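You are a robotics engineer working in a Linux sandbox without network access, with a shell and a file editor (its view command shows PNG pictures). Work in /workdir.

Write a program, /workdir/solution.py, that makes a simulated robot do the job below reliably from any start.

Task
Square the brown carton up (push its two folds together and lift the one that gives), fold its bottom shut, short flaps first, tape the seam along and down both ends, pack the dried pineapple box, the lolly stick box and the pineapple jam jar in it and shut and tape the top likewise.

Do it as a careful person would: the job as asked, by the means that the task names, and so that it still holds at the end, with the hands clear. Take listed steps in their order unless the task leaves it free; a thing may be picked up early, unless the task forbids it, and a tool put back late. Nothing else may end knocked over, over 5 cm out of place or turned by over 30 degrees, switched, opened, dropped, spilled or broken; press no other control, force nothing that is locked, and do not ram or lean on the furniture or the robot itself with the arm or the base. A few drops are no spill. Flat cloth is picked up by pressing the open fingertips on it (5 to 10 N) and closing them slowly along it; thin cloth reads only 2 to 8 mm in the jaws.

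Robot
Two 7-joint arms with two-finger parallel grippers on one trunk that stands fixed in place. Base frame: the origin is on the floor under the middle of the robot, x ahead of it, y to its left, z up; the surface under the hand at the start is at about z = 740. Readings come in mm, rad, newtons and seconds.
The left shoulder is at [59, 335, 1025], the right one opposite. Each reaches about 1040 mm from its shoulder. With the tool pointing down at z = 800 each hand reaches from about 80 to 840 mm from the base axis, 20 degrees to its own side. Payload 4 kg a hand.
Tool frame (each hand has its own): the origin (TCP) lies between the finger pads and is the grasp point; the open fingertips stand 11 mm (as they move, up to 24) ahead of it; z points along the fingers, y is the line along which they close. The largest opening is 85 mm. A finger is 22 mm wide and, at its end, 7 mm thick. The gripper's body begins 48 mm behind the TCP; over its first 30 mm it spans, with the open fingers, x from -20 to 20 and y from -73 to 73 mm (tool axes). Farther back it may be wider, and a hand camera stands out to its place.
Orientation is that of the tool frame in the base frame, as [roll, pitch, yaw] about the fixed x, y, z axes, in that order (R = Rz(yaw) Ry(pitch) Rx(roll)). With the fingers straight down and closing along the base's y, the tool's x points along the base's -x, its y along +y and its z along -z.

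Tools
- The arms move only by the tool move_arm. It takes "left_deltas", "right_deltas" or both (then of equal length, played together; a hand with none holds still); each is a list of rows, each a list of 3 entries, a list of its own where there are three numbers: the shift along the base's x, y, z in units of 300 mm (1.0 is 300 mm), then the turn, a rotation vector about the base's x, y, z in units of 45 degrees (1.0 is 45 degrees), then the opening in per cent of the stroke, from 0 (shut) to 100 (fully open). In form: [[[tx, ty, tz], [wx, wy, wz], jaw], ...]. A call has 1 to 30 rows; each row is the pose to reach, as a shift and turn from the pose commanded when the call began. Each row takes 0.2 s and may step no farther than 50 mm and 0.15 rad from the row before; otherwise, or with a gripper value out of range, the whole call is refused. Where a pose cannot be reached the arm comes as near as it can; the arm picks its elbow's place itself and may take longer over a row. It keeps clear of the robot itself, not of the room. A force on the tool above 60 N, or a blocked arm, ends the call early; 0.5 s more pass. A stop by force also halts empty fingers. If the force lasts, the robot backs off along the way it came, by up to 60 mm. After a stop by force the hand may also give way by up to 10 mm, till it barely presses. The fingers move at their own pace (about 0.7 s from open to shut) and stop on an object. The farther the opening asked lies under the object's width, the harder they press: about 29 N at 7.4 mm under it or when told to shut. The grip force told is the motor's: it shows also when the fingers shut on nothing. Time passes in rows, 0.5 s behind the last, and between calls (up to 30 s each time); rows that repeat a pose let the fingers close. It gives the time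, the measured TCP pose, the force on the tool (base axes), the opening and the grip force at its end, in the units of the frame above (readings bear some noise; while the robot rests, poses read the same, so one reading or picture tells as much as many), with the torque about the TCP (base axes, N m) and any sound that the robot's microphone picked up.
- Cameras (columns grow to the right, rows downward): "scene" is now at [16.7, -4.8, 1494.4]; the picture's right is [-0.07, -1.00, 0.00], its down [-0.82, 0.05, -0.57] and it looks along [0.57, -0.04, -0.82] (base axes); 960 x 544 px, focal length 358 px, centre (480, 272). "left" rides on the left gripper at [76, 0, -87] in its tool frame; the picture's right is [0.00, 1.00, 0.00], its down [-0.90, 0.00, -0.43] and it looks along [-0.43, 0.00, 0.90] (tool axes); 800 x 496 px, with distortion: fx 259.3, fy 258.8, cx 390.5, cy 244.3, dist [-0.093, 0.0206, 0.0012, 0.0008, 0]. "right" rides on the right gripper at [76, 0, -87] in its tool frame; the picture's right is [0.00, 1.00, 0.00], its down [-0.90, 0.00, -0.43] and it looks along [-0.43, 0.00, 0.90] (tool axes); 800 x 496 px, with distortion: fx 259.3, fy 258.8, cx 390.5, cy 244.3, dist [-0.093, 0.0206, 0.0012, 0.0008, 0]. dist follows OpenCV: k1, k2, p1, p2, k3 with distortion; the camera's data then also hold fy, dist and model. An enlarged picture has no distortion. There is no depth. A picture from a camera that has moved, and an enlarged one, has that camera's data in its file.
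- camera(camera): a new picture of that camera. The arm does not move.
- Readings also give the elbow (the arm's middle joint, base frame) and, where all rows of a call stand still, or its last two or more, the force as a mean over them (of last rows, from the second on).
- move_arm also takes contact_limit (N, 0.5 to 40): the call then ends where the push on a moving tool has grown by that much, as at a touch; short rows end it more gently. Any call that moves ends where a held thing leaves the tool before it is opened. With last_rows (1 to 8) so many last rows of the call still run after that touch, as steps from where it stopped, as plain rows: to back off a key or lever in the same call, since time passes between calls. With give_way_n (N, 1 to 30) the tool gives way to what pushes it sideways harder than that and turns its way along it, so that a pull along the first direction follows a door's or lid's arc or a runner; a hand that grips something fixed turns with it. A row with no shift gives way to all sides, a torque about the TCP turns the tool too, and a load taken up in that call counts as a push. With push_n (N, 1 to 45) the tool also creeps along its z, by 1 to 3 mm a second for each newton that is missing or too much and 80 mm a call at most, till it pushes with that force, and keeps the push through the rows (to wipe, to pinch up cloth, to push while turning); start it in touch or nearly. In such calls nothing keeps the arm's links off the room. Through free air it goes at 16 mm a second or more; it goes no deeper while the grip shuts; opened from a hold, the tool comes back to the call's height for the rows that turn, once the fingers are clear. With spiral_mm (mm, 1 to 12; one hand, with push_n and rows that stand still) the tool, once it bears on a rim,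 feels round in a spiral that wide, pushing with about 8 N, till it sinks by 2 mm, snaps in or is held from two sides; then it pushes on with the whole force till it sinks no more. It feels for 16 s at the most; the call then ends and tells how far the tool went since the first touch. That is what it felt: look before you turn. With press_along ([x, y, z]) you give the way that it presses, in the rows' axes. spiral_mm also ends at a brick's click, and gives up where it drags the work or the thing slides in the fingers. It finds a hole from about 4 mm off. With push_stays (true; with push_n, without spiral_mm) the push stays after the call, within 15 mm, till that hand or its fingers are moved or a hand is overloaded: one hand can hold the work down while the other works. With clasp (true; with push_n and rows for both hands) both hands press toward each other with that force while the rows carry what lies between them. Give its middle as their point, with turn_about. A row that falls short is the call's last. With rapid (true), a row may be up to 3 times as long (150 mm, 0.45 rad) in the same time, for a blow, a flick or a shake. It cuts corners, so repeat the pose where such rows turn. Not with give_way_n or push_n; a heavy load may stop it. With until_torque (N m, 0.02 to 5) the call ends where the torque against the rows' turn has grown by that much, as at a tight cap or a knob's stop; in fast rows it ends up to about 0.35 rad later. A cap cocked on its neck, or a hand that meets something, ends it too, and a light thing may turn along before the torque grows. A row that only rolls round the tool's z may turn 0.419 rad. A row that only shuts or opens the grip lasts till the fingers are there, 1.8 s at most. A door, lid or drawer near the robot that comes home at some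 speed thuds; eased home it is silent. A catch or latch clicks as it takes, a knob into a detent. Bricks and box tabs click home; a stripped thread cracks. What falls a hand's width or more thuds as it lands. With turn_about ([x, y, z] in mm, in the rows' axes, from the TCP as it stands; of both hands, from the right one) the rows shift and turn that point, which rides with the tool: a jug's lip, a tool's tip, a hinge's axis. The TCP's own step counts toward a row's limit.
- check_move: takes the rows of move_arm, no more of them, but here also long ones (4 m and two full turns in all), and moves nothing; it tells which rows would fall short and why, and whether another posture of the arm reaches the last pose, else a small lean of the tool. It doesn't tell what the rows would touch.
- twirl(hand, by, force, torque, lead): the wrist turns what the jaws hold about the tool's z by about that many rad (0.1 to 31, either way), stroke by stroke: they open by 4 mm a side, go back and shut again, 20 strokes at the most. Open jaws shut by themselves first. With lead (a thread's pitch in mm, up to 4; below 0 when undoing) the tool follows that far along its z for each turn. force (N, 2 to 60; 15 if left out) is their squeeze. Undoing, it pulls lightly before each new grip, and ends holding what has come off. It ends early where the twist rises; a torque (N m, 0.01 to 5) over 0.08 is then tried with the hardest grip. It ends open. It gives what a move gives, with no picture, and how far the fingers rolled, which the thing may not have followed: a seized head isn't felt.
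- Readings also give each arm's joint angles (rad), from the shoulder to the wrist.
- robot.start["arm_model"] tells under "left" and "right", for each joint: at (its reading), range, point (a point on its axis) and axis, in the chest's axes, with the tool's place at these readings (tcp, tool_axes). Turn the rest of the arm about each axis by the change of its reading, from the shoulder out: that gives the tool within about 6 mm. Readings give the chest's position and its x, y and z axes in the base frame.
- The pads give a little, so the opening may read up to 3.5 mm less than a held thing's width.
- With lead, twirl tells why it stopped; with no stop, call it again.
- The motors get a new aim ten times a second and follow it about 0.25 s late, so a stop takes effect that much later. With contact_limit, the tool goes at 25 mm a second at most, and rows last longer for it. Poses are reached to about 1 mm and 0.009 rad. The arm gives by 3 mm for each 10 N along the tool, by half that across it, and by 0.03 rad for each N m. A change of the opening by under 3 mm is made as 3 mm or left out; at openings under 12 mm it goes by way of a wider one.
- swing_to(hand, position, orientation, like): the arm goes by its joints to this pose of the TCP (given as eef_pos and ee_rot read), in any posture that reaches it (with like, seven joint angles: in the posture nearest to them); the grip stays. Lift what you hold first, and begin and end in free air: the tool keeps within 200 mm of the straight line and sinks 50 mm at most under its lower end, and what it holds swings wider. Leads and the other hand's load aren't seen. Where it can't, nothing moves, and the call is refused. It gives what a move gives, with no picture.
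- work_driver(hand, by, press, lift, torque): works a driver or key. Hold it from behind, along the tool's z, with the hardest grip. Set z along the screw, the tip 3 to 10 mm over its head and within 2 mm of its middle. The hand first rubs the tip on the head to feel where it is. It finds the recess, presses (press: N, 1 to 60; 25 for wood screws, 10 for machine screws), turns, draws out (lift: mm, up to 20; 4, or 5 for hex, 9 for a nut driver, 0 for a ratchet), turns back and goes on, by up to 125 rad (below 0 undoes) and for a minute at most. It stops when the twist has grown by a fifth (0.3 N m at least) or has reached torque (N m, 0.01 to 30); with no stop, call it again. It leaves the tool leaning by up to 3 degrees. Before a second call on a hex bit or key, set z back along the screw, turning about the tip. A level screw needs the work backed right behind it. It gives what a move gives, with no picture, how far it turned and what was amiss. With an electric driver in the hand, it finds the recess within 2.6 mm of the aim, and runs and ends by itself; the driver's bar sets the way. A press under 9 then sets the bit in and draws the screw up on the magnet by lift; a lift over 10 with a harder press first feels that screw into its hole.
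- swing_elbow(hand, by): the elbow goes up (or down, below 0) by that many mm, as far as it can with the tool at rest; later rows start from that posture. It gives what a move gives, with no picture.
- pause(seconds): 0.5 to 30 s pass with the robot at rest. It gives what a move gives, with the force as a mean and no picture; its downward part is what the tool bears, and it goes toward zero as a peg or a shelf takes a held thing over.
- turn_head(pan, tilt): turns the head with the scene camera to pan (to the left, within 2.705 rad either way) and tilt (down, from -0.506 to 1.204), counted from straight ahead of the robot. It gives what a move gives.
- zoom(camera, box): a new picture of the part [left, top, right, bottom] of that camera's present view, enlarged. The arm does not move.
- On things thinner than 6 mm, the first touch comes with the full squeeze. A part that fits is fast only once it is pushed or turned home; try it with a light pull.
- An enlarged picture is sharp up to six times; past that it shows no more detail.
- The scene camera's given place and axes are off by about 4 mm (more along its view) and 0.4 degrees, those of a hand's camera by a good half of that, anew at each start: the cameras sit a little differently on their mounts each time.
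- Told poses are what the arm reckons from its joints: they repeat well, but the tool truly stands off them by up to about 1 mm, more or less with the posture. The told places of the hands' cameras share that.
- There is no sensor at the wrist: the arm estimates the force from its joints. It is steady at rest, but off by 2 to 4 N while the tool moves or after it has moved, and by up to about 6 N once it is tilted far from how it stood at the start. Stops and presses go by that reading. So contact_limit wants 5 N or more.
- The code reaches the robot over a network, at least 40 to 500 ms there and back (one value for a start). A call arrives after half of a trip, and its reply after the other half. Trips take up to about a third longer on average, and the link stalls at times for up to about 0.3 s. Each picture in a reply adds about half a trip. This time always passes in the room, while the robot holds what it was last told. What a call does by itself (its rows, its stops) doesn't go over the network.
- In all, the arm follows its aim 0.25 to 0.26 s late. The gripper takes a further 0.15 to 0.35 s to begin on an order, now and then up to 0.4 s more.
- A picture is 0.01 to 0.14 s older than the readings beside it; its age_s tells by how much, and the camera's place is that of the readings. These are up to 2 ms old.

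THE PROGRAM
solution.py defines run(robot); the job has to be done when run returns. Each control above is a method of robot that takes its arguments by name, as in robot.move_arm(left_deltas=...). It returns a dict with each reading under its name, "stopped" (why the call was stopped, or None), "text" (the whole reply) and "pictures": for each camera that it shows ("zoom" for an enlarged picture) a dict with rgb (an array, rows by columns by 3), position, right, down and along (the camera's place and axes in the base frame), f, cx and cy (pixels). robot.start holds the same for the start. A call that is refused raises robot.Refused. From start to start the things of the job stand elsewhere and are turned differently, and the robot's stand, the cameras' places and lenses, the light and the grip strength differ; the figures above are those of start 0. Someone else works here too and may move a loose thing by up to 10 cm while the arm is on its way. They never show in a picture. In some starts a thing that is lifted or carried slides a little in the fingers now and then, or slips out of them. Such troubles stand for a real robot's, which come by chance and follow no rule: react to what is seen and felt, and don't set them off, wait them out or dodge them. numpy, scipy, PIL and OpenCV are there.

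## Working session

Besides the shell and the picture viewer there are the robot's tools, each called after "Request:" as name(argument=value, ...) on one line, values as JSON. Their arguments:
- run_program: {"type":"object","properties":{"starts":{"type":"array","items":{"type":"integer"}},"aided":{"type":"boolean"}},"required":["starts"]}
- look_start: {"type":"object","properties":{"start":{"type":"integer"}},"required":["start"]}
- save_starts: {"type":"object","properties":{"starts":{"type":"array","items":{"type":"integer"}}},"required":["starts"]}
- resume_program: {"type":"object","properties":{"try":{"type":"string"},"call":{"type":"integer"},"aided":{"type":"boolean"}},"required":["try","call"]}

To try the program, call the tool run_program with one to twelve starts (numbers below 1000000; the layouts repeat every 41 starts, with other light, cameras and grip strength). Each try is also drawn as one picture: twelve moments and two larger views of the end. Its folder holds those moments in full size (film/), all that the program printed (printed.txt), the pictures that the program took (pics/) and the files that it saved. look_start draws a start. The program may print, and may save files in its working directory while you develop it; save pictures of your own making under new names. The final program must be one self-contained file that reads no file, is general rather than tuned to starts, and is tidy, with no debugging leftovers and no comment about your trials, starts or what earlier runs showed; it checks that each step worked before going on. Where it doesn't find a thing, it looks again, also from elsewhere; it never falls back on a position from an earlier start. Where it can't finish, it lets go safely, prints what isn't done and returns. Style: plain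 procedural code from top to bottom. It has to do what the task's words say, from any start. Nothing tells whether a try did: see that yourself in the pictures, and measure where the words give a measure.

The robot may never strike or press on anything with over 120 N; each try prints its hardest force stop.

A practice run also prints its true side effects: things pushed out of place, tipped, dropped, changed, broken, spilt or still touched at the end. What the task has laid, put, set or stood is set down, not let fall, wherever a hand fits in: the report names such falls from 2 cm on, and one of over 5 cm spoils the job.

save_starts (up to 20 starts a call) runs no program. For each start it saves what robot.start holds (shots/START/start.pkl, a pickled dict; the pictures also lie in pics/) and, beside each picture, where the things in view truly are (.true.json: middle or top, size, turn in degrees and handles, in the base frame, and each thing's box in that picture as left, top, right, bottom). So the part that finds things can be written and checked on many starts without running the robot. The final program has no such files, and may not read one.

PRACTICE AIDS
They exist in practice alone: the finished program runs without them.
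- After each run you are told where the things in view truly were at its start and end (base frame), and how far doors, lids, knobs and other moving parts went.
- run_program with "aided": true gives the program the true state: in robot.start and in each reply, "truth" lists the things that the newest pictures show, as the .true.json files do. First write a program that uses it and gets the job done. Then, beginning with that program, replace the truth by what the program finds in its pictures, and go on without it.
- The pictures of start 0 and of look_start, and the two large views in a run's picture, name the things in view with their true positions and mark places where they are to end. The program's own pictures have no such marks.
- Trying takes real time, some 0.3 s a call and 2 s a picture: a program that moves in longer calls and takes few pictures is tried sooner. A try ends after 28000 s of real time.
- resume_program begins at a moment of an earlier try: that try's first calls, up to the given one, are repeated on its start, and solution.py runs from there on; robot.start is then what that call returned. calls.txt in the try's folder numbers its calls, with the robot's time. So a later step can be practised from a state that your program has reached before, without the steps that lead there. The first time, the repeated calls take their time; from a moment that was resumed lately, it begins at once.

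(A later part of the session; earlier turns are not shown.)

```bash
cd /workdir; cat > /tmp/a.py <<'E'
import pickle,json,numpy as np
s=pickle.load(open('shots/0/start.pkl','rb'))
for k,v in s.items():
    if k=='pictures':
        for c,p in v.items(): print(c,{a:(b if a!='rgb' else b.shape) for a,b in p.items()})
    else: print(k,repr(v))
for i in range(44):
    T={}
    for c in ['scene','left','right']:
        for t in json.load(open(f'shots/{i}/pics/000_{c}.true.json'))['things']: T[t['name']]=t
    print(i)
    for n,t in T.items():
        if 'flap' in n or 'wall' in n: continue
        print('   ',n,t.get('centre',t.get('top')),t['size'],t['yaw'],t.get('handles',''))
E
python3 /tmp/a.py
```

```text
stopped None
text 'clock: 0.0\nleft_eef_pos: [509.8, 186.9, 1035.5]\nleft_ee_rot: [-3.14, 0.0, 3.141]\nleft_wrist_force: [0.0, 0.0, 0.0]\nleft_wrist_torque: [0.0, 0.0, 0.0]\nleft_opening: 85.1\nleft_grip_force: 0.1\nleft_joint angles: [-0.185, 0.525, -0.826, 1.361, 0.38, 1.417, 2.513]\nleft_elbow: [261.9, 375.2, 1390.9]\nright_eef_pos: [491.0, -353.8, 1054.3]\nright_ee_rot: [-3.14, -0.002, -3.14]\nright_wrist_force: [0.0, 0.0, 0.0]\nright_wrist_torque: [0.0, 0.0, 0.0]\nright_opening: 85.1\nright_grip_force: 0.2\nright_joint angles: [0.73, 0.487, 1.248, 1.501, -0.459, 1.484, -2.62]\nright_elbow: [217.0, -203.0, 1393.9]\nchest position: [0.0, -0.0, 1024.6]\nchest axes: [[1.0, 0.0004, 0.0], [-0.0004, 1.0, 0.0], [0.0, 0.0, 1.0]]\nhead pan, tilt: [-0.066, 0.96]'
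clock 0.0
left_eef_pos [509.8, 186.9, 1035.5]
left_ee_rot [-3.14, 0.0, 3.141]
left_wrist_force [0.0, 0.0, 0.0]
left_wrist_torque [0.0, 0.0, 0.0]
left_opening 85.1
left_grip_force 0.1
left_joint angles [-0.185, 0.525, -0.826, 1.361, 0.38, 1.417, 2.513]
left_elbow [261.9, 375.2, 1390.9]
right_eef_pos [491.0, -353.8, 1054.3]
right_ee_rot [-3.14, -0.002, -3.14]
right_wrist_force [0.0, 0.0, 0.0]
right_wrist_torque [0.0, 0.0, 0.0]
right_opening 85.1
right_grip_force 0.2
right_joint angles [0.73, 0.487, 1.248, 1.501, -0.459, 1.484, -2.62]
right_elbow [217.0, -203.0, 1393.9]
chest position [0.0, -0.0, 1024.6]
chest axes [[1.0, 0.0004, 0.0], [-0.0004, 1.0, 0.0], [0.0, 0.0, 1.0]]
head pan, tilt [-0.066, 0.96]
scene {'position': array([  16.7,   -4.8, 1494.4]), 'right': array([-0.0658, -0.9978,  0.    ]), 'down': array([-0.8171,  0.0539, -0.574 ]), 'along': array([ 0.5728, -0.0378, -0.8188]), 'f': 358.5, 'cx': 480.0, 'cy': 272.0, 'age_s': 0.045, 'rgb': (544, 960, 3)}
right {'position': array([ 415.9, -353.8, 1141.8]), 'right': array([ 0.    ,  1.    , -0.0034]), 'down': array([0.9031, 0.0014, 0.4294]), 'along': array([ 0.4294, -0.003 , -0.9031]), 'f': 259.3, 'cx': 390.5, 'cy': 244.3, 'fy': 258.8, 'dist': array([-0.093 ,  0.0206,  0.0012,  0.0008,  0.    ]), 'model': 'radial', 'age_s': 0.025, 'rgb': (496, 800, 3)}
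left {'position': array([ 433.7,  187.8, 1122.7]), 'right': array([ 0.0019,  1.    , -0.0026]), 'down': array([ 9.029e-01, -6.000e-04,  4.299e-01]), 'along': array([ 0.4299, -0.0032, -0.9029]), 'f': 259.3, 'cx': 390.5, 'cy': 244.3, 'fy': 258.8, 'dist': array([-0.093 ,  0.0206,  0.0012,  0.0008,  0.    ]), 'model': 'radial', 'age_s': 0.033, 'rgb': (496, 800, 3)}
arm_model {'left': {'at': [-0.18448, 0.52622, -0.82519, 1.36153, 0.38118, 1.41651, 2.51293], 'range': [[-3.05433, 3.05433], [-2.19911, 2.19911], [-3.05433, 3.05433], [0.03491, 2.53073], [-3.05433, 3.05433], [-2.04204, 2.04204], [-3.05433, 3.05433]], 'point': [[60.0, 330.0, -128.4], [59.0, 335.3, 0.0], [161.7, 360.9, 181.9], [262.4, 375.3, 366.2], [425.6, 249.0, 336.5], [510.1, 187.2, 320.2], [509.9, 186.8, 152.8]], 'axis': [[0.0, 0.0, -1.0], [-0.1834, 0.983, 0.0], [0.4937, 0.0921, 0.8647], [0.5001, 0.7834, -0.369], [0.7985, -0.5821, -0.1537], [0.5889, 0.8082, -0.0015], [-0.0009, -0.0012, -1.0]], 'slides': [False, False, False, False, False, False, False], 'tcp': [509.7, 186.7, 10.7], 'tool_axes': [[-1.0, 0.0011, 0.0009], [0.0011, 1.0, -0.0012], [-0.0009, -0.0012, -1.0]]}, 'right': {'at': [0.7292, 0.48642, 1.24704, 1.50116, -0.4585, 1.48405, -2.61887], 'range': [[-3.05433, 3.05433], [-2.19911, 2.19911], [-3.05433, 3.05433], [0.03491, 2.53073], [-3.05433, 3.05433], [-2.04204, 2.04204], [-3.05433, 3.05433]], 'point': [[60.0, -330.0, -128.4], [63.6, -334.0, 0.0], [141.2, -273.2, 186.0], [217.2, -202.6, 369.1], [399.8, -301.1, 348.2], [491.3, -353.6, 339.0], [491.2, -353.8, 171.5]], 'axis': [[0.0, 0.0, 1.0], [-0.6663, 0.7457, 0.0], [-0.3486, -0.3115, -0.884], [0.413, 0.7956, -0.4432], [-0.8636, 0.4967, 0.0869], [0.4984, 0.8669, -0.0027], [0.0015, 0.0022, 1.0]], 'slides': [False, False, False, False, False, False, False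], 'tcp': [491.0, -354.1, 29.5], 'tool_axes': [[-1.0, -0.0009, 0.0015], [-0.0009, 1.0, -0.0022], [-0.0015, -0.0022, -1.0]]}}
0
    brown carton [475.0, -175.0, 742.0] [220.0, 96.0, 4.0] -84.0 
    dried pineapple box [589.0, 125.0, 764.0] [120.0, 52.0, 40.0] -166.0 
    brown carton inside [433.0, -179.0, 823.0] [208.0, 148.0] -84.0 
    lolly stick box [569.0, 207.0, 759.0] [125.0, 45.0, 30.0] -166.0 
    pineapple jam jar [608.0, 47.0, 774.0] [52.0, 52.0, 60.0] -166.0 
    teal goods tray [588.0, 130.0, 745.0] [180.0, 260.0, 11.0] -166.0 
    red tape gun [455.0, -505.0, 769.0] [307.0, 125.0, 58.0] -9.0 [[360.0, -507.0, 769.0]]
    carton leaflet [815.0, -288.0, 873.0] [420.0, 193.0, 265.0] -99.0 
1
    brown carton [496.0, -42.0, 742.0] [220.0, 96.0, 4.0] -99.0 
    dried pineapple box [570.0, 239.0, 764.0] [120.0, 52.0, 40.0] 130.0 
    brown carton inside [455.0, -35.0, 823.0] [208.0, 148.0] -99.0 
    lolly stick box [635.0, 293.0, 759.0] [125.0, 45.0, 30.0] 130.0 
    pineapple jam jar [508.0, 188.0, 774.0] [52.0, 52.0, 60.0] 130.0 
    teal goods tray [574.0, 242.0, 745.0] [180.0, 260.0, 11.0] 130.0 
    red tape gun [469.0, -438.0, 769.0] [307.0, 125.0, 58.0] -2.0 [[375.0, -452.0, 769.0]]
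    carton leaflet [810.0, -150.0, 873.0] [420.0, 193.0, 265.0] -90.0 
2
    brown carton [445.0, -242.0, 742.0] [220.0, 96.0, 4.0] -87.0 
    dried pineapple box [608.0, 119.0, 764.0] [120.0, 52.0, 40.0] 161.0 
    brown carton inside [403.0, -245.0, 823.0] [208.0, 148.0] -87.0 
    lolly stick box [636.0, 199.0, 759.0] [125.0, 45.0, 30.0] 161.0 
    pineapple jam jar [582.0, 43.0, 774.0] [52.0, 52.0, 60.0] 161.0 
    teal goods tray [610.0, 124.0, 745.0] [180.0, 260.0, 11.0] 161.0 
    carton leaflet [819.0, -329.0, 873.0] [420.0, 193.0, 265.0] -86.0 
3
    brown carton [450.0, -184.0, 742.0] [220.0, 96.0, 4.0] -100.0 
    dried pineapple box [583.0, 154.0, 764.0] [120.0, 52.0, 40.0] 82.0 
    brown carton inside [408.0, -177.0, 823.0] [208.0, 148.0] -100.0 
    lolly stick box [667.0, 143.0, 759.0] [125.0, 45.0, 30.0] 82.0 
    pineapple jam jar [504.0, 164.0, 774.0] [52.0, 52.0, 60.0] 82.0 
    teal goods tray [588.0, 153.0, 745.0] [180.0, 260.0, 11.0] 82.0 
    red tape gun [477.0, -572.0, 769.0] [307.0, 125.0, 58.0] -1.0 [[383.0, -589.0, 769.0]]
    carton leaflet [815.0, -261.0, 873.0] [420.0, 193.0, 265.0] -94.0 
4
    brown carton [452.0, -191.0, 742.0] [220.0, 96.0, 4.0] -102.0 
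    dried pineapple box [533.0, 184.0, 764.0] [120.0, 52.0, 40.0] 69.0 
    brown carton inside [411.0, -182.0, 823.0] [208.0, 148.0] -102.0 
    lolly stick box [613.0, 153.0, 759.0] [125.0, 45.0, 30.0] 69.0 
    pineapple jam jar [459.0, 213.0, 774.0] [52.0, 52.0, 60.0] 69.0 
    teal goods tray [538.0, 182.0, 745.0] [180.0, 260.0, 11.0] 69.0 
    carton leaflet [816.0, -288.0, 873.0] [420.0, 193.0, 265.0] -82.0 
    red tape gun [493.0, -582.0, 769.0] [307.0, 125.0, 58.0] -6.0 [[398.0, -589.0, 769.0]]
5
    brown carton [383.0, -141.0, 742.0] [220.0, 96.0, 4.0] -107.0 
    dried pineapple box [503.0, 133.0, 764.0] [120.0, 52.0, 40.0] -89.0 
    brown carton inside [342.0, -129.0, 823.0] [208.0, 148.0] -107.0 
    lolly stick box [418.0, 132.0, 759.0] [125.0, 45.0, 30.0] -89.0 
    pineapple jam jar [583.0, 134.0, 774.0] [52.0, 52.0, 60.0] -89.0 
    teal goods tray [498.0, 133.0, 745.0] [180.0, 260.0, 11.0] -89.0 
    carton leaflet [761.0, -200.0, 873.0] [420.0, 193.0, 265.0] -89.0 
    red tape gun [427.0, -586.0, 769.0] [307.0, 125.0, 58.0] 21.0 [[346.0, -636.0, 769.0]]
6
    brown carton [412.0, -158.0, 742.0] [220.0, 96.0, 4.0] -68.0 
    dried pineapple box [384.0, 158.0, 764.0] [120.0, 52.0, 40.0] -143.0 
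    brown carton inside [373.0, -174.0, 823.0] [208.0, 148.0] -68.0 
    lolly stick box [333.0, 226.0, 759.0] [125.0, 45.0, 30.0] -143.0 
    pineapple jam jar [432.0, 94.0, 774.0] [52.0, 52.0, 60.0] -143.0 
    teal goods tray [381.0, 162.0, 745.0] [180.0, 260.0, 11.0] -143.0 
    carton leaflet [761.0, -130.0, 873.0] [420.0, 193.0, 265.0] -91.0 
7
    brown carton [420.0, -42.0, 742.0] [220.0, 96.0, 4.0] -104.0 
    dried pineapple box [496.0, 259.0, 764.0] [120.0, 52.0, 40.0] -125.0 
    brown carton inside [379.0, -31.0, 823.0] [208.0, 148.0] -104.0 
    lolly stick box [426.0, 308.0, 759.0] [125.0, 45.0, 30.0] -125.0 
    pineapple jam jar [562.0, 214.0, 774.0] [52.0, 52.0, 60.0] -125.0 
    teal goods tray [492.0, 262.0, 745.0] [180.0, 260.0, 11.0] -125.0 
    carton leaflet [763.0, -142.0, 873.0] [420.0, 193.0, 265.0] -96.0 
    red tape gun [436.0, -408.0, 769.0] [307.0, 125.0, 58.0] 5.0 [[344.0, -432.0, 769.0]]
8
    brown carton [440.0, -177.0, 742.0] [220.0, 96.0, 4.0] -116.0 
    dried pineapple box [497.0, 121.0, 764.0] [120.0, 52.0, 40.0] 141.0 
    brown carton inside [402.0, -158.0, 823.0] [208.0, 148.0] -116.0 
    lolly stick box [551.0, 187.0, 759.0] [125.0, 45.0, 30.0] 141.0 
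    pineapple jam jar [447.0, 59.0, 774.0] [52.0, 52.0, 60.0] 141.0 
    teal goods tray [501.0, 125.0, 745.0] [180.0, 260.0, 11.0] 141.0 
    carton leaflet [766.0, -244.0, 873.0] [420.0, 193.0, 265.0] -90.0 
    red tape gun [441.0, -595.0, 769.0] [307.0, 125.0, 58.0] 5.0 [[349.0, -620.0, 769.0]]
9
    brown carton [420.0, -25.0, 742.0] [220.0, 96.0, 4.0] -78.0 
    dried pineapple box [382.0, 276.0, 764.0] [120.0, 52.0, 40.0] 50.0 
    brown carton inside [378.0, -33.0, 823.0] [208.0, 148.0] -78.0 
    lolly stick box [447.0, 221.0, 759.0] [125.0, 45.0, 30.0] 50.0 
    pineapple jam jar [321.0, 327.0, 774.0] [52.0, 52.0, 60.0] 50.0 
    teal goods tray [386.0, 273.0, 745.0] [180.0, 260.0, 11.0] 50.0 
10
    brown carton [450.0, -170.0, 742.0] [220.0, 96.0, 4.0] -69.0 
    dried pineapple box [418.0, 131.0, 764.0] [120.0, 52.0, 40.0] -46.0 
    brown carton inside [410.0, -186.0, 823.0] [208.0, 148.0] -69.0 
    lolly stick box [357.0, 72.0, 759.0] [125.0, 45.0, 30.0] -46.0 
    pineapple jam jar [475.0, 187.0, 774.0] [52.0, 52.0, 60.0] -46.0 
    teal goods tray [414.0, 127.0, 745.0] [180.0, 260.0, 11.0] -46.0 
    carton leaflet [759.0, -314.0, 873.0] [420.0, 193.0, 265.0] -89.0 
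    red tape gun [406.0, -589.0, 769.0] [307.0, 125.0, 58.0] 10.0 [[317.0, -623.0, 769.0]]
11
    brown carton [510.0, -240.0, 742.0] [220.0, 96.0, 4.0] -127.0 
    dried pineapple box [528.0, 177.0, 764.0] [120.0, 52.0, 40.0] -160.0 
    brown carton inside [477.0, -214.0, 823.0] [208.0, 148.0] -127.0 
    lolly stick box [499.0, 257.0, 759.0] [125.0, 45.0, 30.0] -160.0 
    pineapple jam jar [555.0, 102.0, 774.0] [52.0, 52.0, 60.0] -160.0 
    teal goods tray [526.0, 182.0, 745.0] [180.0, 260.0, 11.0] -160.0 
    carton leaflet [812.0, -262.0, 873.0] [420.0, 193.0, 265.0] -89.0 
12
    brown carton [417.0, -217.0, 742.0] [220.0, 96.0, 4.0] -80.0 
    dried pineapple box [549.0, 112.0, 764.0] [120.0, 52.0, 40.0] -30.0 
    brown carton inside [376.0, -224.0, 823.0] [208.0, 148.0] -80.0 
    lolly stick box [507.0, 38.0, 759.0] [125.0, 45.0, 30.0] -30.0 
    pineapple jam jar [589.0, 182.0, 774.0] [52.0, 52.0, 60.0] -30.0 
    carton leaflet [760.0, -305.0, 873.0] [420.0, 193.0, 265.0] -85.0 
    teal goods tray [546.0, 108.0, 745.0] [180.0, 260.0, 11.0] -30.0 
    red tape gun [447.0, -650.0, 769.0] [307.0, 125.0, 58.0] -3.0 [[352.0, -663.0, 769.0]]
13
    brown carton [400.0, -220.0, 742.0] [220.0, 96.0, 4.0] -90.0 
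    dried pineapple box [412.0, 41.0, 764.0] [120.0, 52.0, 40.0] -109.0 
    brown carton inside [358.0, -220.0, 823.0] [208.0, 148.0] -90.0 
    lolly stick box [331.0, 69.0, 759.0] [125.0, 45.0, 30.0] -109.0 
    pineapple jam jar [488.0, 16.0, 774.0] [52.0, 52.0, 60.0] -109.0 
    teal goods tray [407.0, 43.0, 745.0] [180.0, 260.0, 11.0] -109.0 
    carton leaflet [760.0, -300.0, 873.0] [420.0, 193.0, 265.0] -90.0 
    red tape gun [410.0, -640.0, 769.0] [307.0, 125.0, 58.0] 10.0 [[321.0, -673.0, 769.0]]
14
    brown carton [439.0, -129.0, 742.0] [220.0, 96.0, 4.0] -79.0 
    dried pineapple box [435.0, 169.0, 764.0] [120.0, 52.0, 40.0] -46.0 
    brown carton inside [398.0, -137.0, 823.0] [208.0, 148.0] -79.0 
    lolly stick box [374.0, 109.0, 759.0] [125.0, 45.0, 30.0] -46.0 
    pineapple jam jar [492.0, 224.0, 774.0] [52.0, 52.0, 60.0] -46.0 
    teal goods tray [431.0, 165.0, 745.0] [180.0, 260.0, 11.0] -46.0 
    red tape gun [494.0, -504.0, 769.0] [307.0, 125.0, 58.0] 5.0 [[403.0, -529.0, 769.0]]
    carton leaflet [814.0, -252.0, 873.0] [420.0, 193.0, 265.0] -87.0 
15
    brown carton [485.0, -117.0, 742.0] [220.0, 96.0, 4.0] -90.0 
    dried pineapple box [494.0, 172.0, 764.0] [120.0, 52.0, 40.0] -99.0 
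    brown carton inside [443.0, -117.0, 823.0] [208.0, 148.0] -90.0 
    lolly stick box [410.0, 186.0, 759.0] [125.0, 45.0, 30.0] -99.0 
    pineapple jam jar [573.0, 160.0, 774.0] [52.0, 52.0, 60.0] -99.0 
    teal goods tray [489.0, 173.0, 745.0] [180.0, 260.0, 11.0] -99.0 
    red tape gun [519.0, -517.0, 769.0] [307.0, 125.0, 58.0] -1.0 [[425.0, -532.0, 769.0]]
16
    brown carton [460.0, -205.0, 742.0] [220.0, 96.0, 4.0] -87.0 
    dried pineapple box [520.0, 133.0, 764.0] [120.0, 52.0, 40.0] -48.0 
    brown carton inside [418.0, -208.0, 823.0] [208.0, 148.0] -87.0 
    lolly stick box [458.0, 76.0, 759.0] [125.0, 45.0, 30.0] -48.0 
    pineapple jam jar [580.0, 187.0, 774.0] [52.0, 52.0, 60.0] -48.0 
    teal goods tray [517.0, 130.0, 745.0] [180.0, 260.0, 11.0] -48.0 
    red tape gun [498.0, -574.0, 769.0] [307.0, 125.0, 58.0] 20.0 [[416.0, -622.0, 769.0]]
    carton leaflet [816.0, -245.0, 873.0] [420.0, 193.0, 265.0] -92.0 
17
    brown carton [389.0, -179.0, 742.0] [220.0, 96.0, 4.0] -87.0 
    dried pineapple box [337.0, 103.0, 764.0] [120.0, 52.0, 40.0] -7.0 
    brown carton inside [347.0, -181.0, 823.0] [208.0, 148.0] -87.0 
    lolly stick box [326.0, 18.0, 759.0] [125.0, 45.0, 30.0] -7.0 
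    pineapple jam jar [348.0, 182.0, 774.0] [52.0, 52.0, 60.0] -7.0 
    red tape gun [442.0, -532.0, 769.0] [307.0, 125.0, 58.0] 8.0 [[352.0, -563.0, 769.0]]
    teal goods tray [337.0, 98.0, 745.0] [180.0, 260.0, 11.0] -7.0 
    carton leaflet [759.0, -279.0, 873.0] [420.0, 193.0, 265.0] -94.0 
18
    brown carton [427.0, -37.0, 742.0] [220.0, 96.0, 4.0] -80.0 
    dried pineapple box [418.0, 262.0, 764.0] [120.0, 52.0, 40.0] 159.0 
    brown carton inside [386.0, -44.0, 823.0] [208.0, 148.0] -80.0 
    lolly stick box [448.0, 342.0, 759.0] [125.0, 45.0, 30.0] 159.0 
    pineapple jam jar [390.0, 187.0, 774.0] [52.0, 52.0, 60.0] 159.0 
    teal goods tray [419.0, 267.0, 745.0] [180.0, 260.0, 11.0] 159.0 
    carton leaflet [765.0, -138.0, 873.0] [420.0, 193.0, 265.0] -90.0 
19
    brown carton [406.0, -38.0, 742.0] [220.0, 96.0, 4.0] -105.0 
    dried pineapple box [376.0, 261.0, 764.0] [120.0, 52.0, 40.0] 9.0 
    brown carton inside [366.0, -27.0, 823.0] [208.0, 148.0] -105.0 
    lolly stick box [389.0, 177.0, 759.0] [125.0, 45.0, 30.0] 9.0 
    pineapple jam jar [364.0, 340.0, 774.0] [52.0, 52.0, 60.0] 9.0 
    teal goods tray [377.0, 256.0, 745.0] [180.0, 260.0, 11.0] 9.0 
    carton leaflet [760.0, -52.0, 873.0] [420.0, 193.0, 265.0] -98.0 
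20
    brown carton [468.0, -145.0, 742.0] [220.0, 96.0, 4.0] -95.0 
    dried pineapple box [503.0, 196.0, 764.0] [120.0, 52.0, 40.0] 56.0 
    brown carton inside [426.0, -141.0, 823.0] [208.0, 148.0] -95.0 
    lolly stick box [573.0, 148.0, 759.0] [125.0, 45.0, 30.0] 56.0 
    pineapple jam jar [437.0, 241.0, 774.0] [52.0, 52.0, 60.0] 56.0 
    teal goods tray [507.0, 193.0, 745.0] [180.0, 260.0, 11.0] 56.0 
    red tape gun [451.0, -510.0, 769.0] [307.0, 125.0, 58.0] 18.0 [[368.0, -556.0, 769.0]]
    carton leaflet [819.0, -190.0, 873.0] [420.0, 193.0, 265.0] -86.0 
21
    brown carton [432.0, -72.0, 742.0] [220.0, 96.0, 4.0] -110.0 
    dried pineapple box [363.0, 200.0, 764.0] [120.0, 52.0, 40.0] 104.0 
    brown carton inside [392.0, -57.0, 823.0] [208.0, 148.0] -110.0 
    lolly stick box [445.0, 220.0, 759.0] [125.0, 45.0, 30.0] 104.0 
    pineapple jam jar [285.0, 182.0, 774.0] [52.0, 52.0, 60.0] 104.0 
    teal goods tray [368.0, 202.0, 745.0] [180.0, 260.0, 11.0] 104.0 
    carton leaflet [766.0, -72.0, 873.0] [420.0, 193.0, 265.0] -104.0 
    red tape gun [386.0, -520.0, 769.0] [307.0, 125.0, 58.0] 9.0 [[297.0, -551.0, 769.0]]
22
    brown carton [442.0, -102.0, 742.0] [220.0, 96.0, 4.0] -88.0 
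    dried pineapple box [487.0, 206.0, 764.0] [120.0, 52.0, 40.0] -105.0 
    brown carton inside [399.0, -103.0, 823.0] [208.0, 148.0] -88.0 
    lolly stick box [404.0, 228.0, 759.0] [125.0, 45.0, 30.0] -105.0 
    pineapple jam jar [564.0, 186.0, 774.0] [52.0, 52.0, 60.0] -105.0 
    teal goods tray [482.0, 208.0, 745.0] [180.0, 260.0, 11.0] -105.0 
    red tape gun [439.0, -468.0, 769.0] [307.0, 125.0, 58.0] 25.0 [[362.0, -523.0, 769.0]]
    carton leaflet [760.0, -278.0, 873.0] [420.0, 193.0, 265.0] -77.0 
23
    brown carton [542.0, -2.0, 742.0] [220.0, 96.0, 4.0] -104.0 
    dried pineapple box [626.0, 255.0, 764.0] [120.0, 52.0, 40.0] -94.0 
    brown carton inside [502.0, 8.0, 823.0] [208.0, 148.0] -104.0 
    lolly stick box [541.0, 262.0, 759.0] [125.0, 45.0, 30.0] -94.0 
    pineapple jam jar [706.0, 249.0, 774.0] [52.0, 52.0, 60.0] -94.0 
    red tape gun [545.0, -377.0, 769.0] [307.0, 125.0, 58.0] -13.0 [[450.0, -372.0, 769.0]]
    carton leaflet [861.0, -89.0, 873.0] [420.0, 193.0, 265.0] -90.0 
    teal goods tray [621.0, 256.0, 745.0] [180.0, 260.0, 11.0] -94.0 
24
    brown carton [514.0, -124.0, 742.0] [220.0, 96.0, 4.0] -107.0 
    dried pineapple box [531.0, 226.0, 764.0] [120.0, 52.0, 40.0] -24.0 
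    brown carton inside [474.0, -112.0, 823.0] [208.0, 148.0] -107.0 
    lolly stick box [497.0, 148.0, 759.0] [125.0, 45.0, 30.0] -24.0 
    pineapple jam jar [563.0, 299.0, 774.0] [52.0, 52.0, 60.0] -24.0 
    teal goods tray [529.0, 222.0, 745.0] [180.0, 260.0, 11.0] -24.0 
    carton leaflet [863.0, -204.0, 873.0] [420.0, 193.0, 265.0] -96.0 
    red tape gun [525.0, -519.0, 769.0] [307.0, 125.0, 58.0] -2.0 [[431.0, -534.0, 769.0]]
25
    brown carton [415.0, -173.0, 742.0] [220.0, 96.0, 4.0] -120.0 
    dried pineapple box [519.0, 184.0, 764.0] [120.0, 52.0, 40.0] -144.0 
    brown carton inside [378.0, -152.0, 823.0] [208.0, 148.0] -120.0 
    lolly stick box [469.0, 252.0, 759.0] [125.0, 45.0, 30.0] -144.0 
    pineapple jam jar [566.0, 119.0, 774.0] [52.0, 52.0, 60.0] -144.0 
    carton leaflet [769.0, -257.0, 873.0] [420.0, 193.0, 265.0] -94.0 
    teal goods tray [516.0, 188.0, 745.0] [180.0, 260.0, 11.0] -144.0 
    red tape gun [424.0, -560.0, 769.0] [307.0, 125.0, 58.0] -16.0 [[330.0, -552.0, 769.0]]
26
    brown carton [471.0, -138.0, 742.0] [220.0, 96.0, 4.0] -127.0 
    dried pineapple box [418.0, 133.0, 764.0] [120.0, 52.0, 40.0] 105.0 
    brown carton inside [437.0, -113.0, 823.0] [208.0, 148.0] -127.0 
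    lolly stick box [500.0, 155.0, 759.0] [125.0, 45.0, 30.0] 105.0 
    pineapple jam jar [341.0, 111.0, 774.0] [52.0, 52.0, 60.0] 105.0 
    teal goods tray [423.0, 134.0, 745.0] [180.0, 260.0, 11.0] 105.0 
    carton leaflet [810.0, -301.0, 873.0] [420.0, 193.0, 265.0] -96.0 
27
    brown carton [450.0, -119.0, 742.0] [220.0, 96.0, 4.0] -68.0 
    dried pineapple box [562.0, 158.0, 764.0] [120.0, 52.0, 40.0] 101.0 
    brown carton inside [411.0, -134.0, 823.0] [208.0, 148.0] -68.0 
    lolly stick box [645.0, 174.0, 759.0] [125.0, 45.0, 30.0] 101.0 
    pineapple jam jar [483.0, 142.0, 774.0] [52.0, 52.0, 60.0] 101.0 
    teal goods tray [567.0, 159.0, 745.0] [180.0, 260.0, 11.0] 101.0 
    carton leaflet [763.0, -259.0, 873.0] [420.0, 193.0, 265.0] -88.0 
28
    brown carton [418.0, -148.0, 742.0] [220.0, 96.0, 4.0] -81.0 
    dried pineapple box [521.0, 210.0, 764.0] [120.0, 52.0, 40.0] -86.0 
    brown carton inside [376.0, -154.0, 823.0] [208.0, 148.0] -81.0 
    lolly stick box [436.0, 205.0, 759.0] [125.0, 45.0, 30.0] -86.0 
    pineapple jam jar [600.0, 216.0, 774.0] [52.0, 52.0, 60.0] -86.0 
    teal goods tray [516.0, 210.0, 745.0] [180.0, 260.0, 11.0] -86.0 
    carton leaflet [762.0, -144.0, 873.0] [420.0, 193.0, 265.0] -101.0 
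    red tape gun [448.0, -575.0, 769.0] [307.0, 125.0, 58.0] 32.0 [[378.0, -638.0, 769.0]]
29
    brown carton [503.0, -13.0, 742.0] [220.0, 96.0, 4.0] -113.0 
    dried pineapple box [500.0, 321.0, 764.0] [120.0, 52.0, 40.0] -151.0 
    brown carton inside [464.0, 3.0, 823.0] [208.0, 148.0] -113.0 
    lolly stick box [459.0, 395.0, 759.0] [125.0, 45.0, 30.0] -151.0 
    pineapple jam jar [538.0, 251.0, 774.0] [52.0, 52.0, 60.0] -151.0 
    teal goods tray [497.0, 325.0, 745.0] [180.0, 260.0, 11.0] -151.0 
    red tape gun [549.0, -421.0, 769.0] [307.0, 125.0, 58.0] 31.0 [[478.0, -484.0, 769.0]]
30
    brown carton [503.0, -144.0, 742.0] [220.0, 96.0, 4.0] -113.0 
    dried pineapple box [461.0, 170.0, 764.0] [120.0, 52.0, 40.0] 142.0 
    brown carton inside [464.0, -128.0, 823.0] [208.0, 148.0] -113.0 
    lolly stick box [514.0, 236.0, 759.0] [125.0, 45.0, 30.0] 142.0 
    pineapple jam jar [411.0, 107.0, 774.0] [52.0, 52.0, 60.0] 142.0 
    teal goods tray [464.0, 174.0, 745.0] [180.0, 260.0, 11.0] 142.0 
    carton leaflet [811.0, -226.0, 873.0] [420.0, 193.0, 265.0] -81.0 
    red tape gun [489.0, -621.0, 769.0] [307.0, 125.0, 58.0] 25.0 [[411.0, -675.0, 769.0]]
31
    brown carton [509.0, -174.0, 742.0] [220.0, 96.0, 4.0] -112.0 
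    dried pineapple box [613.0, 120.0, 764.0] [120.0, 52.0, 40.0] -158.0 
    brown carton inside [470.0, -159.0, 823.0] [208.0, 148.0] -112.0 
    lolly stick box [581.0, 199.0, 759.0] [125.0, 45.0, 30.0] -158.0 
    pineapple jam jar [642.0, 45.0, 774.0] [52.0, 52.0, 60.0] -158.0 
    teal goods tray [611.0, 124.0, 745.0] [180.0, 260.0, 11.0] -158.0 
    red tape gun [537.0, -527.0, 769.0] [307.0, 125.0, 58.0] 2.0 [[444.0, -547.0, 769.0]]
32
    brown carton [447.0, -170.0, 742.0] [220.0, 96.0, 4.0] -80.0 
    dried pineapple box [452.0, 183.0, 764.0] [120.0, 52.0, 40.0] 68.0 
    brown carton inside [406.0, -177.0, 823.0] [208.0, 148.0] -80.0 
    lolly stick box [531.0, 151.0, 759.0] [125.0, 45.0, 30.0] 68.0 
    pineapple jam jar [378.0, 212.0, 774.0] [52.0, 52.0, 60.0] 68.0 
    teal goods tray [457.0, 181.0, 745.0] [180.0, 260.0, 11.0] 68.0 
    carton leaflet [810.0, -249.0, 873.0] [420.0, 193.0, 265.0] -96.0 
    red tape gun [435.0, -569.0, 769.0] [307.0, 125.0, 58.0] 7.0 [[345.0, -597.0, 769.0]]
33
    brown carton [505.0, -119.0, 742.0] [220.0, 96.0, 4.0] -82.0 
    dried pineapple box [542.0, 154.0, 764.0] [120.0, 52.0, 40.0] -4.0 
    brown carton inside [464.0, -126.0, 823.0] [208.0, 148.0] -82.0 
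    lolly stick box [537.0, 69.0, 759.0] [125.0, 45.0, 30.0] -4.0 
    pineapple jam jar [547.0, 233.0, 774.0] [52.0, 52.0, 60.0] -4.0 
    red tape gun [473.0, -511.0, 769.0] [307.0, 125.0, 58.0] 25.0 [[395.0, -566.0, 769.0]]
    carton leaflet [810.0, -213.0, 873.0] [420.0, 193.0, 265.0] -96.0 
    teal goods tray [542.0, 149.0, 745.0] [180.0, 260.0, 11.0] -4.0 
34
    brown carton [469.0, -222.0, 742.0] [220.0, 96.0, 4.0] -97.0 
    dried pineapple box [499.0, 65.0, 764.0] [120.0, 52.0, 40.0] -152.0 
    brown carton inside [427.0, -216.0, 823.0] [208.0, 148.0] -97.0 
    lolly stick box [460.0, 140.0, 759.0] [125.0, 45.0, 30.0] -152.0 
    pineapple jam jar [536.0, -6.0, 774.0] [52.0, 52.0, 60.0] -152.0 
    red tape gun [493.0, -583.0, 769.0] [307.0, 125.0, 58.0] 18.0 [[410.0, -629.0, 769.0]]
    teal goods tray [497.0, 69.0, 745.0] [180.0, 260.0, 11.0] -152.0 
    carton leaflet [815.0, -276.0, 873.0] [420.0, 193.0, 265.0] -96.0 
35
    brown carton [472.0, -58.0, 742.0] [220.0, 96.0, 4.0] -123.0 
    dried pineapple box [449.0, 223.0, 764.0] [120.0, 52.0, 40.0] 92.0 
    brown carton inside [436.0, -36.0, 823.0] [208.0, 148.0] -123.0 
    lolly stick box [534.0, 227.0, 759.0] [125.0, 45.0, 30.0] 92.0 
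    pineapple jam jar [369.0, 220.0, 774.0] [52.0, 52.0, 60.0] 92.0 
    teal goods tray [454.0, 224.0, 745.0] [180.0, 260.0, 11.0] 92.0 
    carton leaflet [814.0, -218.0, 873.0] [420.0, 193.0, 265.0] -101.0 
    red tape gun [483.0, -507.0, 769.0] [307.0, 125.0, 58.0] -8.0 [[388.0, -511.0, 769.0]]
36
    brown carton [513.0, -82.0, 742.0] [220.0, 96.0, 4.0] -112.0 
    dried pineapple box [533.0, 156.0, 764.0] [120.0, 52.0, 40.0] -95.0 
    brown carton inside [473.0, -66.0, 823.0] [208.0, 148.0] -112.0 
    lolly stick box [448.0, 163.0, 759.0] [125.0, 45.0, 30.0] -95.0 
    pineapple jam jar [613.0, 149.0, 774.0] [52.0, 52.0, 60.0] -95.0 
    teal goods tray [528.0, 156.0, 745.0] [180.0, 260.0, 11.0] -95.0 
37
    brown carton [475.0, -83.0, 742.0] [220.0, 96.0, 4.0] -81.0 
    dried pineapple box [578.0, 201.0, 764.0] [120.0, 52.0, 40.0] 113.0 
    brown carton inside [434.0, -90.0, 823.0] [208.0, 148.0] -81.0 
    lolly stick box [656.0, 235.0, 759.0] [125.0, 45.0, 30.0] 113.0 
    pineapple jam jar [505.0, 170.0, 774.0] [52.0, 52.0, 60.0] 113.0 
    teal goods tray [583.0, 203.0, 745.0] [180.0, 260.0, 11.0] 113.0 
    carton leaflet [814.0, -212.0, 873.0] [420.0, 193.0, 265.0] -92.0 
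    red tape gun [468.0, -544.0, 769.0] [307.0, 125.0, 58.0] -5.0 [[374.0, -554.0, 769.0]]
38
    brown carton [451.0, -170.0, 742.0] [220.0, 96.0, 4.0] -90.0 
    dried pineapple box [455.0, 149.0, 764.0] [120.0, 52.0, 40.0] 103.0 
    brown carton inside [408.0, -170.0, 823.0] [208.0, 148.0] -90.0 
    lolly stick box [538.0, 168.0, 759.0] [125.0, 45.0, 30.0] 103.0 
    pineapple jam jar [377.0, 132.0, 774.0] [52.0, 52.0, 60.0] 103.0 
    teal goods tray [460.0, 150.0, 745.0] [180.0, 260.0, 11.0] 103.0 
    carton leaflet [810.0, -250.0, 873.0] [420.0, 193.0, 265.0] -90.0 
    red tape gun [460.0, -590.0, 769.0] [307.0, 125.0, 58.0] 10.0 [[371.0, -623.0, 769.0]]
39
    brown carton [455.0, -23.0, 742.0] [220.0, 96.0, 4.0] -110.0 
    dried pineapple box [453.0, 277.0, 764.0] [120.0, 52.0, 40.0] -28.0 
    brown carton inside [415.0, -9.0, 823.0] [208.0, 148.0] -110.0 
    lolly stick box [413.0, 202.0, 759.0] [125.0, 45.0, 30.0] -28.0 
    pineapple jam jar [491.0, 347.0, 774.0] [52.0, 52.0, 60.0] -28.0 
    teal goods tray [451.0, 273.0, 745.0] [180.0, 260.0, 11.0] -28.0 
    red tape gun [401.0, -387.0, 769.0] [307.0, 125.0, 58.0] 6.0 [[310.0, -414.0, 769.0]]
    carton leaflet [759.0, -157.0, 873.0] [420.0, 193.0, 265.0] -95.0 
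40
    brown carton [392.0, -122.0, 742.0] [220.0, 96.0, 4.0] -51.0 
    dried pineapple box [513.0, 178.0, 764.0] [120.0, 52.0, 40.0] 63.0 
    brown carton inside [359.0, -148.0, 823.0] [208.0, 148.0] -51.0 
    lolly stick box [589.0, 140.0, 759.0] [125.0, 45.0, 30.0] 63.0 
    pineapple jam jar [442.0, 214.0, 774.0] [52.0, 52.0, 60.0] 63.0 
    teal goods tray [518.0, 176.0, 745.0] [180.0, 260.0, 11.0] 63.0 
    carton leaflet [764.0, -257.0, 873.0] [420.0, 193.0, 265.0] -77.0 
    red tape gun [432.0, -537.0, 769.0] [307.0, 125.0, 58.0] 24.0 [[354.0, -592.0, 769.0]]
41
    brown carton [475.0, -175.0, 742.0] [220.0, 96.0, 4.0] -84.0 
    dried pineapple box [589.0, 125.0, 764.0] [120.0, 52.0, 40.0] -166.0 
    brown carton inside [433.0, -179.0, 823.0] [208.0, 148.0] -84.0 
    lolly stick box [569.0, 207.0, 759.0] [125.0, 45.0, 30.0] -166.0 
    pineapple jam jar [608.0, 47.0, 774.0] [52.0, 52.0, 60.0] -166.0 
    teal goods tray [588.0, 130.0, 745.0] [180.0, 260.0, 11.0] -166.0 
    red tape gun [455.0, -505.0, 769.0] [307.0, 125.0, 58.0] -9.0 [[360.0, -507.0, 769.0]]
    carton leaflet [815.0, -288.0, 873.0] [420.0, 193.0, 265.0] -99.0 
42
    brown carton [496.0, -42.0, 742.0] [220.0, 96.0, 4.0] -99.0 
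    dried pineapple box [570.0, 239.0, 764.0] [120.0, 52.0, 40.0] 130.0 
    brown carton inside [455.0, -35.0, 823.0] [208.0, 148.0] -99.0 
    lolly stick box [635.0, 293.0, 759.0] [125.0, 45.0, 30.0] 130.0 
    pineapple jam jar [508.0, 188.0, 774.0] [52.0, 52.0, 60.0] 130.0 
    teal goods tray [574.0, 242.0, 745.0] [180.0, 260.0, 11.0] 130.0 
    carton leaflet [810.0, -150.0, 873.0] [420.0, 193.0, 265.0] -90.0 
    red tape gun [469.0, -438.0, 769.0] [307.0, 125.0, 58.0] -2.0 [[375.0, -452.0, 769.0]]
43
    brown carton [445.0, -242.0, 742.0] [220.0, 96.0, 4.0] -87.0 
    dried pineapple box [608.0, 119.0, 764.0] [120.0, 52.0, 40.0] 161.0 
    brown carton inside [403.0, -245.0, 823.0] [208.0, 148.0] -87.0 
    lolly stick box [636.0, 199.0, 759.0] [125.0, 45.0, 30.0] 161.0 
    pineapple jam jar [582.0, 43.0, 774.0] [52.0, 52.0, 60.0] 161.0 
    red tape gun [491.0, -689.0, 769.0] [307.0, 125.0, 58.0] 32.0 [[421.0, -753.0, 769.0]]
    teal goods tray [610.0, 124.0, 745.0] [180.0, 260.0, 11.0] 161.0 
    carton leaflet [819.0, -329.0, 873.0] [420.0, 193.0, 265.0] -86.0 
```

```bash
cd /workdir; cat > solution.py <<'E'
import numpy as np, json
from PIL import Image
def run(robot):
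    print(json.dumps(robot.start['truth']))
    r=robot.move_arm(right_deltas=[[[0,-0.1*i/3,0.1*i/3],[0,0,0],100] for i in range(1,10)])
    print(r['text'])
    print(r.keys())
    r=robot.zoom(camera='scene',box=[480,90,665,225])
    r=robot.zoom(camera='scene',box=[470,220,720,350])
    r=robot.zoom(camera='scene',box=[620,220,740,350])
    r=robot.zoom(camera='scene',box=[350,215,480,305])
    print(r['text'])
    print({k:v for k,v in r['pictures']['zoom'].items() if k!='rgb'}, r['pictures']['zoom']['rgb'].shape)
    r=robot.camera(camera='right')
    print([m for m in dir(robot) if not m.startswith('_')])
E
```

```text
(no output)
```

Request:
run_program(starts=[0], aided=true)

```text
start 0: the program ran to its end; ended at 3 s after 6 calls; force stops 0; side effects: none; picture: runs/004_start0/film.png
truly, at the start (base frame, mm): brown carton middle [475.0, -175.0, 742.0], turned -84.0 degrees; dried pineapple box middle [589.0, 125.0, 764.0], turned -166.0 degrees; brown carton inside top [433.0, -179.0, 823.0], turned -84.0 degrees; lolly stick box middle [569.0, 207.0, 759.0], turned -166.0 degrees; pineapple jam jar middle [608.0, 47.0, 774.0], turned -166.0 degrees; brown carton back wall middle [492.0, -334.0, 751.0], turned to 178.0 degrees (shut 90.0, open 0.0); teal goods tray middle [588.0, 130.0, 745.0], turned -166.0 degrees; brown carton back bottom flap middle [404.0, -343.0, 751.0], turned to 0.0 degrees (shut 90.0, open 0.0); brown carton back top flap middle [580.0, -324.0, 751.0], turned to 0.0 degrees (shut 90.0, open 0.0); red tape gun middle [455.0, -505.0, 769.0], turned -9.0 degrees; brown carton front bottom flap middle [387.0, -184.0, 742.0], turned to 0.0 degrees (shut 90.0, open 0.0); brown carton left wall middle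 [472.0, -145.0, 748.0], turned to 2.0 degrees (shut 90.0, open 0.0); brown carton front top flap middle [564.0, -165.0, 742.0], turned to 0.0 degrees (shut 90.0, open 0.0); brown carton left bottom flap middle [388.0, -154.0, 748.0], turned to 0.0 degrees (shut 90.0, open 0.0); brown carton left top flap middle [557.0, -136.0, 748.0], turned to 0.0 degrees (shut 90.0, open 0.0); carton leaflet middle [815.0, -288.0, 873.0], turned -99.0 degrees
truly, at the end (base frame, mm): brown carton middle [475.0, -175.0, 742.0], turned -84.0 degrees; dried pineapple box middle [589.0, 125.0, 764.0], turned -166.0 degrees; brown carton inside top [433.0, -179.0, 823.0], turned -84.0 degrees; lolly stick box middle [569.0, 207.0, 759.0], turned -166.0 degrees; pineapple jam jar middle [608.0, 47.0, 774.0], turned -166.0 degrees; teal goods tray middle [588.0, 130.0, 745.0], turned -166.0 degrees; red tape gun middle [455.0, -505.0, 769.0], turned -9.0 degrees; brown carton back wall middle [492.0, -334.0, 751.0], turned to 178.0 degrees (shut 90.0, open 0.0); brown carton back bottom flap middle [404.0, -343.0, 751.0], turned to 0.0 degrees (shut 90.0, open 0.0); brown carton back top flap middle [580.0, -324.0, 751.0], turned to 0.0 degrees (shut 90.0, open 0.0); brown carton left top flap middle [557.0, -136.0, 748.0], turned to 0.0 degrees (shut 90.0, open 0.0); brown carton left wall middle [472.0, -145.0, 748.0], turned to 2.0 degrees (shut 90.0, open 0.0)
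truly, parts that move: brown carton back wall turns from 90 (shut) to 0 (open) degrees: 178 at the start, 178 to 178 on the way, 178 at the end; brown carton back bottom flap turns from 90 (shut) to 0 (open) degrees: 0 at the start, 0 to 0 on the way, 0 at the end; brown carton back top flap turns from 90 (shut) to 0 (open) degrees: 0 at the start, 0 to 0 on the way, 0 at the end; brown carton front bottom flap turns from 90 (shut) to 0 (open) degrees: 0 at the start, 0 to 0 on the way, 0 at the end; brown carton left wall turns from 90 (shut) to 0 (open) degrees: 2 at the start, 2 to 2 on the way, 2 at the end; brown carton front top flap turns from 90 (shut) to 0 (open) degrees: 0 at the start, 0 to 0 on the way, 0 at the end; brown carton left bottom flap turns from 90 (shut) to 0 (open) degrees: 0 at the start, 0 to 0 on the way, 0 at the end; brown carton left top flap turns from 90 (shut) to 0 (open) degrees: 0 at the start, 0 to 0 on the way, 0 at the end
99, -0.11, 0.0], "pivot": [481.0, -224.0, 749.0], "now": 2.0, "shut_open": [90.0, 0.0]}, {"name": "brown carton front top flap", "centre": [564.0, -165.0, 742.0], "handles": [[596.0, -162.0, 742.0]], "moves": "turns", "axis": [0.11, -0.99, 0.0], "pivot": [523.0, -169.0, 742.0], "now": 0.0, "shut_open": [90.0, 0.0]}, {"name": "brown carton left bottom flap", "centre": [388.0, -154.0, 748.0], "handles": [[358.0, -182.0, 749.0]], "moves": "turns", "axis": [0.11, -0.99, 0.03], "pivot": [428.0, -149.0, 748.0], "now": 0.0, "shut_open": [90.0, 0.0]}, {"name": "brown carton left top flap", "centre": [557.0, -136.0, 748.0], "handles": [[589.0, -132.0, 748.0]], "moves": "turns", "axis": [-0.11, 0.99, -0.03], "pivot": [516.0, -140.0, 748.0], "now": 0.0, "shut_open": [90.0, 0.0]}, {"name": "carton leaflet", "centre": [815.0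, -288.0, 873.0], "size": [420.0, 193.0, 265.0], "yaw": -99.0, "tilt": 0, "foot_top_z": [740.0, 1005.0]}]
clock: 2.4
left_eef_pos: [509.7, 186.9, 1035.6]
left_ee_rot: [-3.14, 0.0, 3.141]
left_wrist_force: [-0.3, 0.6, 0.0]
left_wrist_torque: [-0.1, -0.05, -0.1]
left_opening: 85.1
left_grip_force: 0.1
left_joint angles: [-0.185, 0.525, -0.826, 1.363, 0.38, 1.415, 2.513]
left_elbow: [261.9, 375.2, 1390.9]
right_eef_pos: [490.6, -443.6, 1143.6]
right_ee_rot: [-3.14, -0.003, -3.14]
right_wrist_force: [-0.1, 0.4, -0.8]
right_wrist_torque: [-0.12, 0.05, -0.08]
right_opening: 85.1
right_grip_force: 0.0
right_joint angles: [0.421, 0.473, 1.213, 1.183, -0.447, 1.763, -2.478]
right_elbow: [243.9, -258.0, 1397.0]
right joints allow a turn about the tool's z of: [0.873, -5.934]
chest position: [0.0, -0.0, 1024.6]
chest axes: [[1.0, 0.0, 0.0], [0.0, 1.0, 0.0], [0.0, 0.0, 1.0]]
head pan, tilt: [-0.066, 0.96]
dict_keys(['stopped', 'text', 'clock', 'left_eef_pos', 'left_ee_rot', 'left_wrist_force', 'left_wrist_torque', 'left_opening', 'left_grip_force', 'left_joint angles', 'left_elbow', 'right_eef_pos', 'right_ee_rot', 'right_wrist_force', 'right_wrist_torque', 'right_opening', 'right_grip_force', 'right_joint angles', 'right_elbow', "right joints allow a turn about the tool's z of", 'chest position', 'chest axes', 'head pan, tilt', 'truth', 'pictures'])
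6.04 times; it has an f, cx and cy of its own
{'position': array([  16.7,   -4.8, 1494.4]), 'right': array([-0.0662, -0.9978,  0.    ]), 'down': array([-0.817 ,  0.0542, -0.574 ]), 'along': array([ 0.5728, -0.038 , -0.8188]), 'f': 2166.8, 'cx': 872.9, 'cy': 344.5, 'age_s': 0.037} (544, 960, 3)
['Refused', 'start']
```

```bash
cd /workdir; ls -R runs/004_start0; cat runs/004_start0/calls.txt
```

```text
runs/004_start0:
calls.txt
film
film.png
pics
printed.txt
solution.py

runs/004_start0/film:
00_0s.png
01_0s.png
02_0s.png
03_0s.png
04_0s.png
05_0s.png
06_3s.png
07_3s.png
08_3s.png
09_3s.png
10_3s.png
11_3s.png

runs/004_start0/pics:
000_left.json
000_left.png
000_right.json
000_right.png
000_scene.json
000_scene.png
002_zoom.json
002_zoom.png
003_zoom.json
003_zoom.png
004_zoom.json
004_zoom.png
005_zoom.json
005_zoom.png
006_right.json
006_right.png
1 2.4 s move_arm
2 2.5 s zoom
3 2.6 s zoom
4 2.8 s zoom
5 2.9 s zoom
6 3.1 s camera
```

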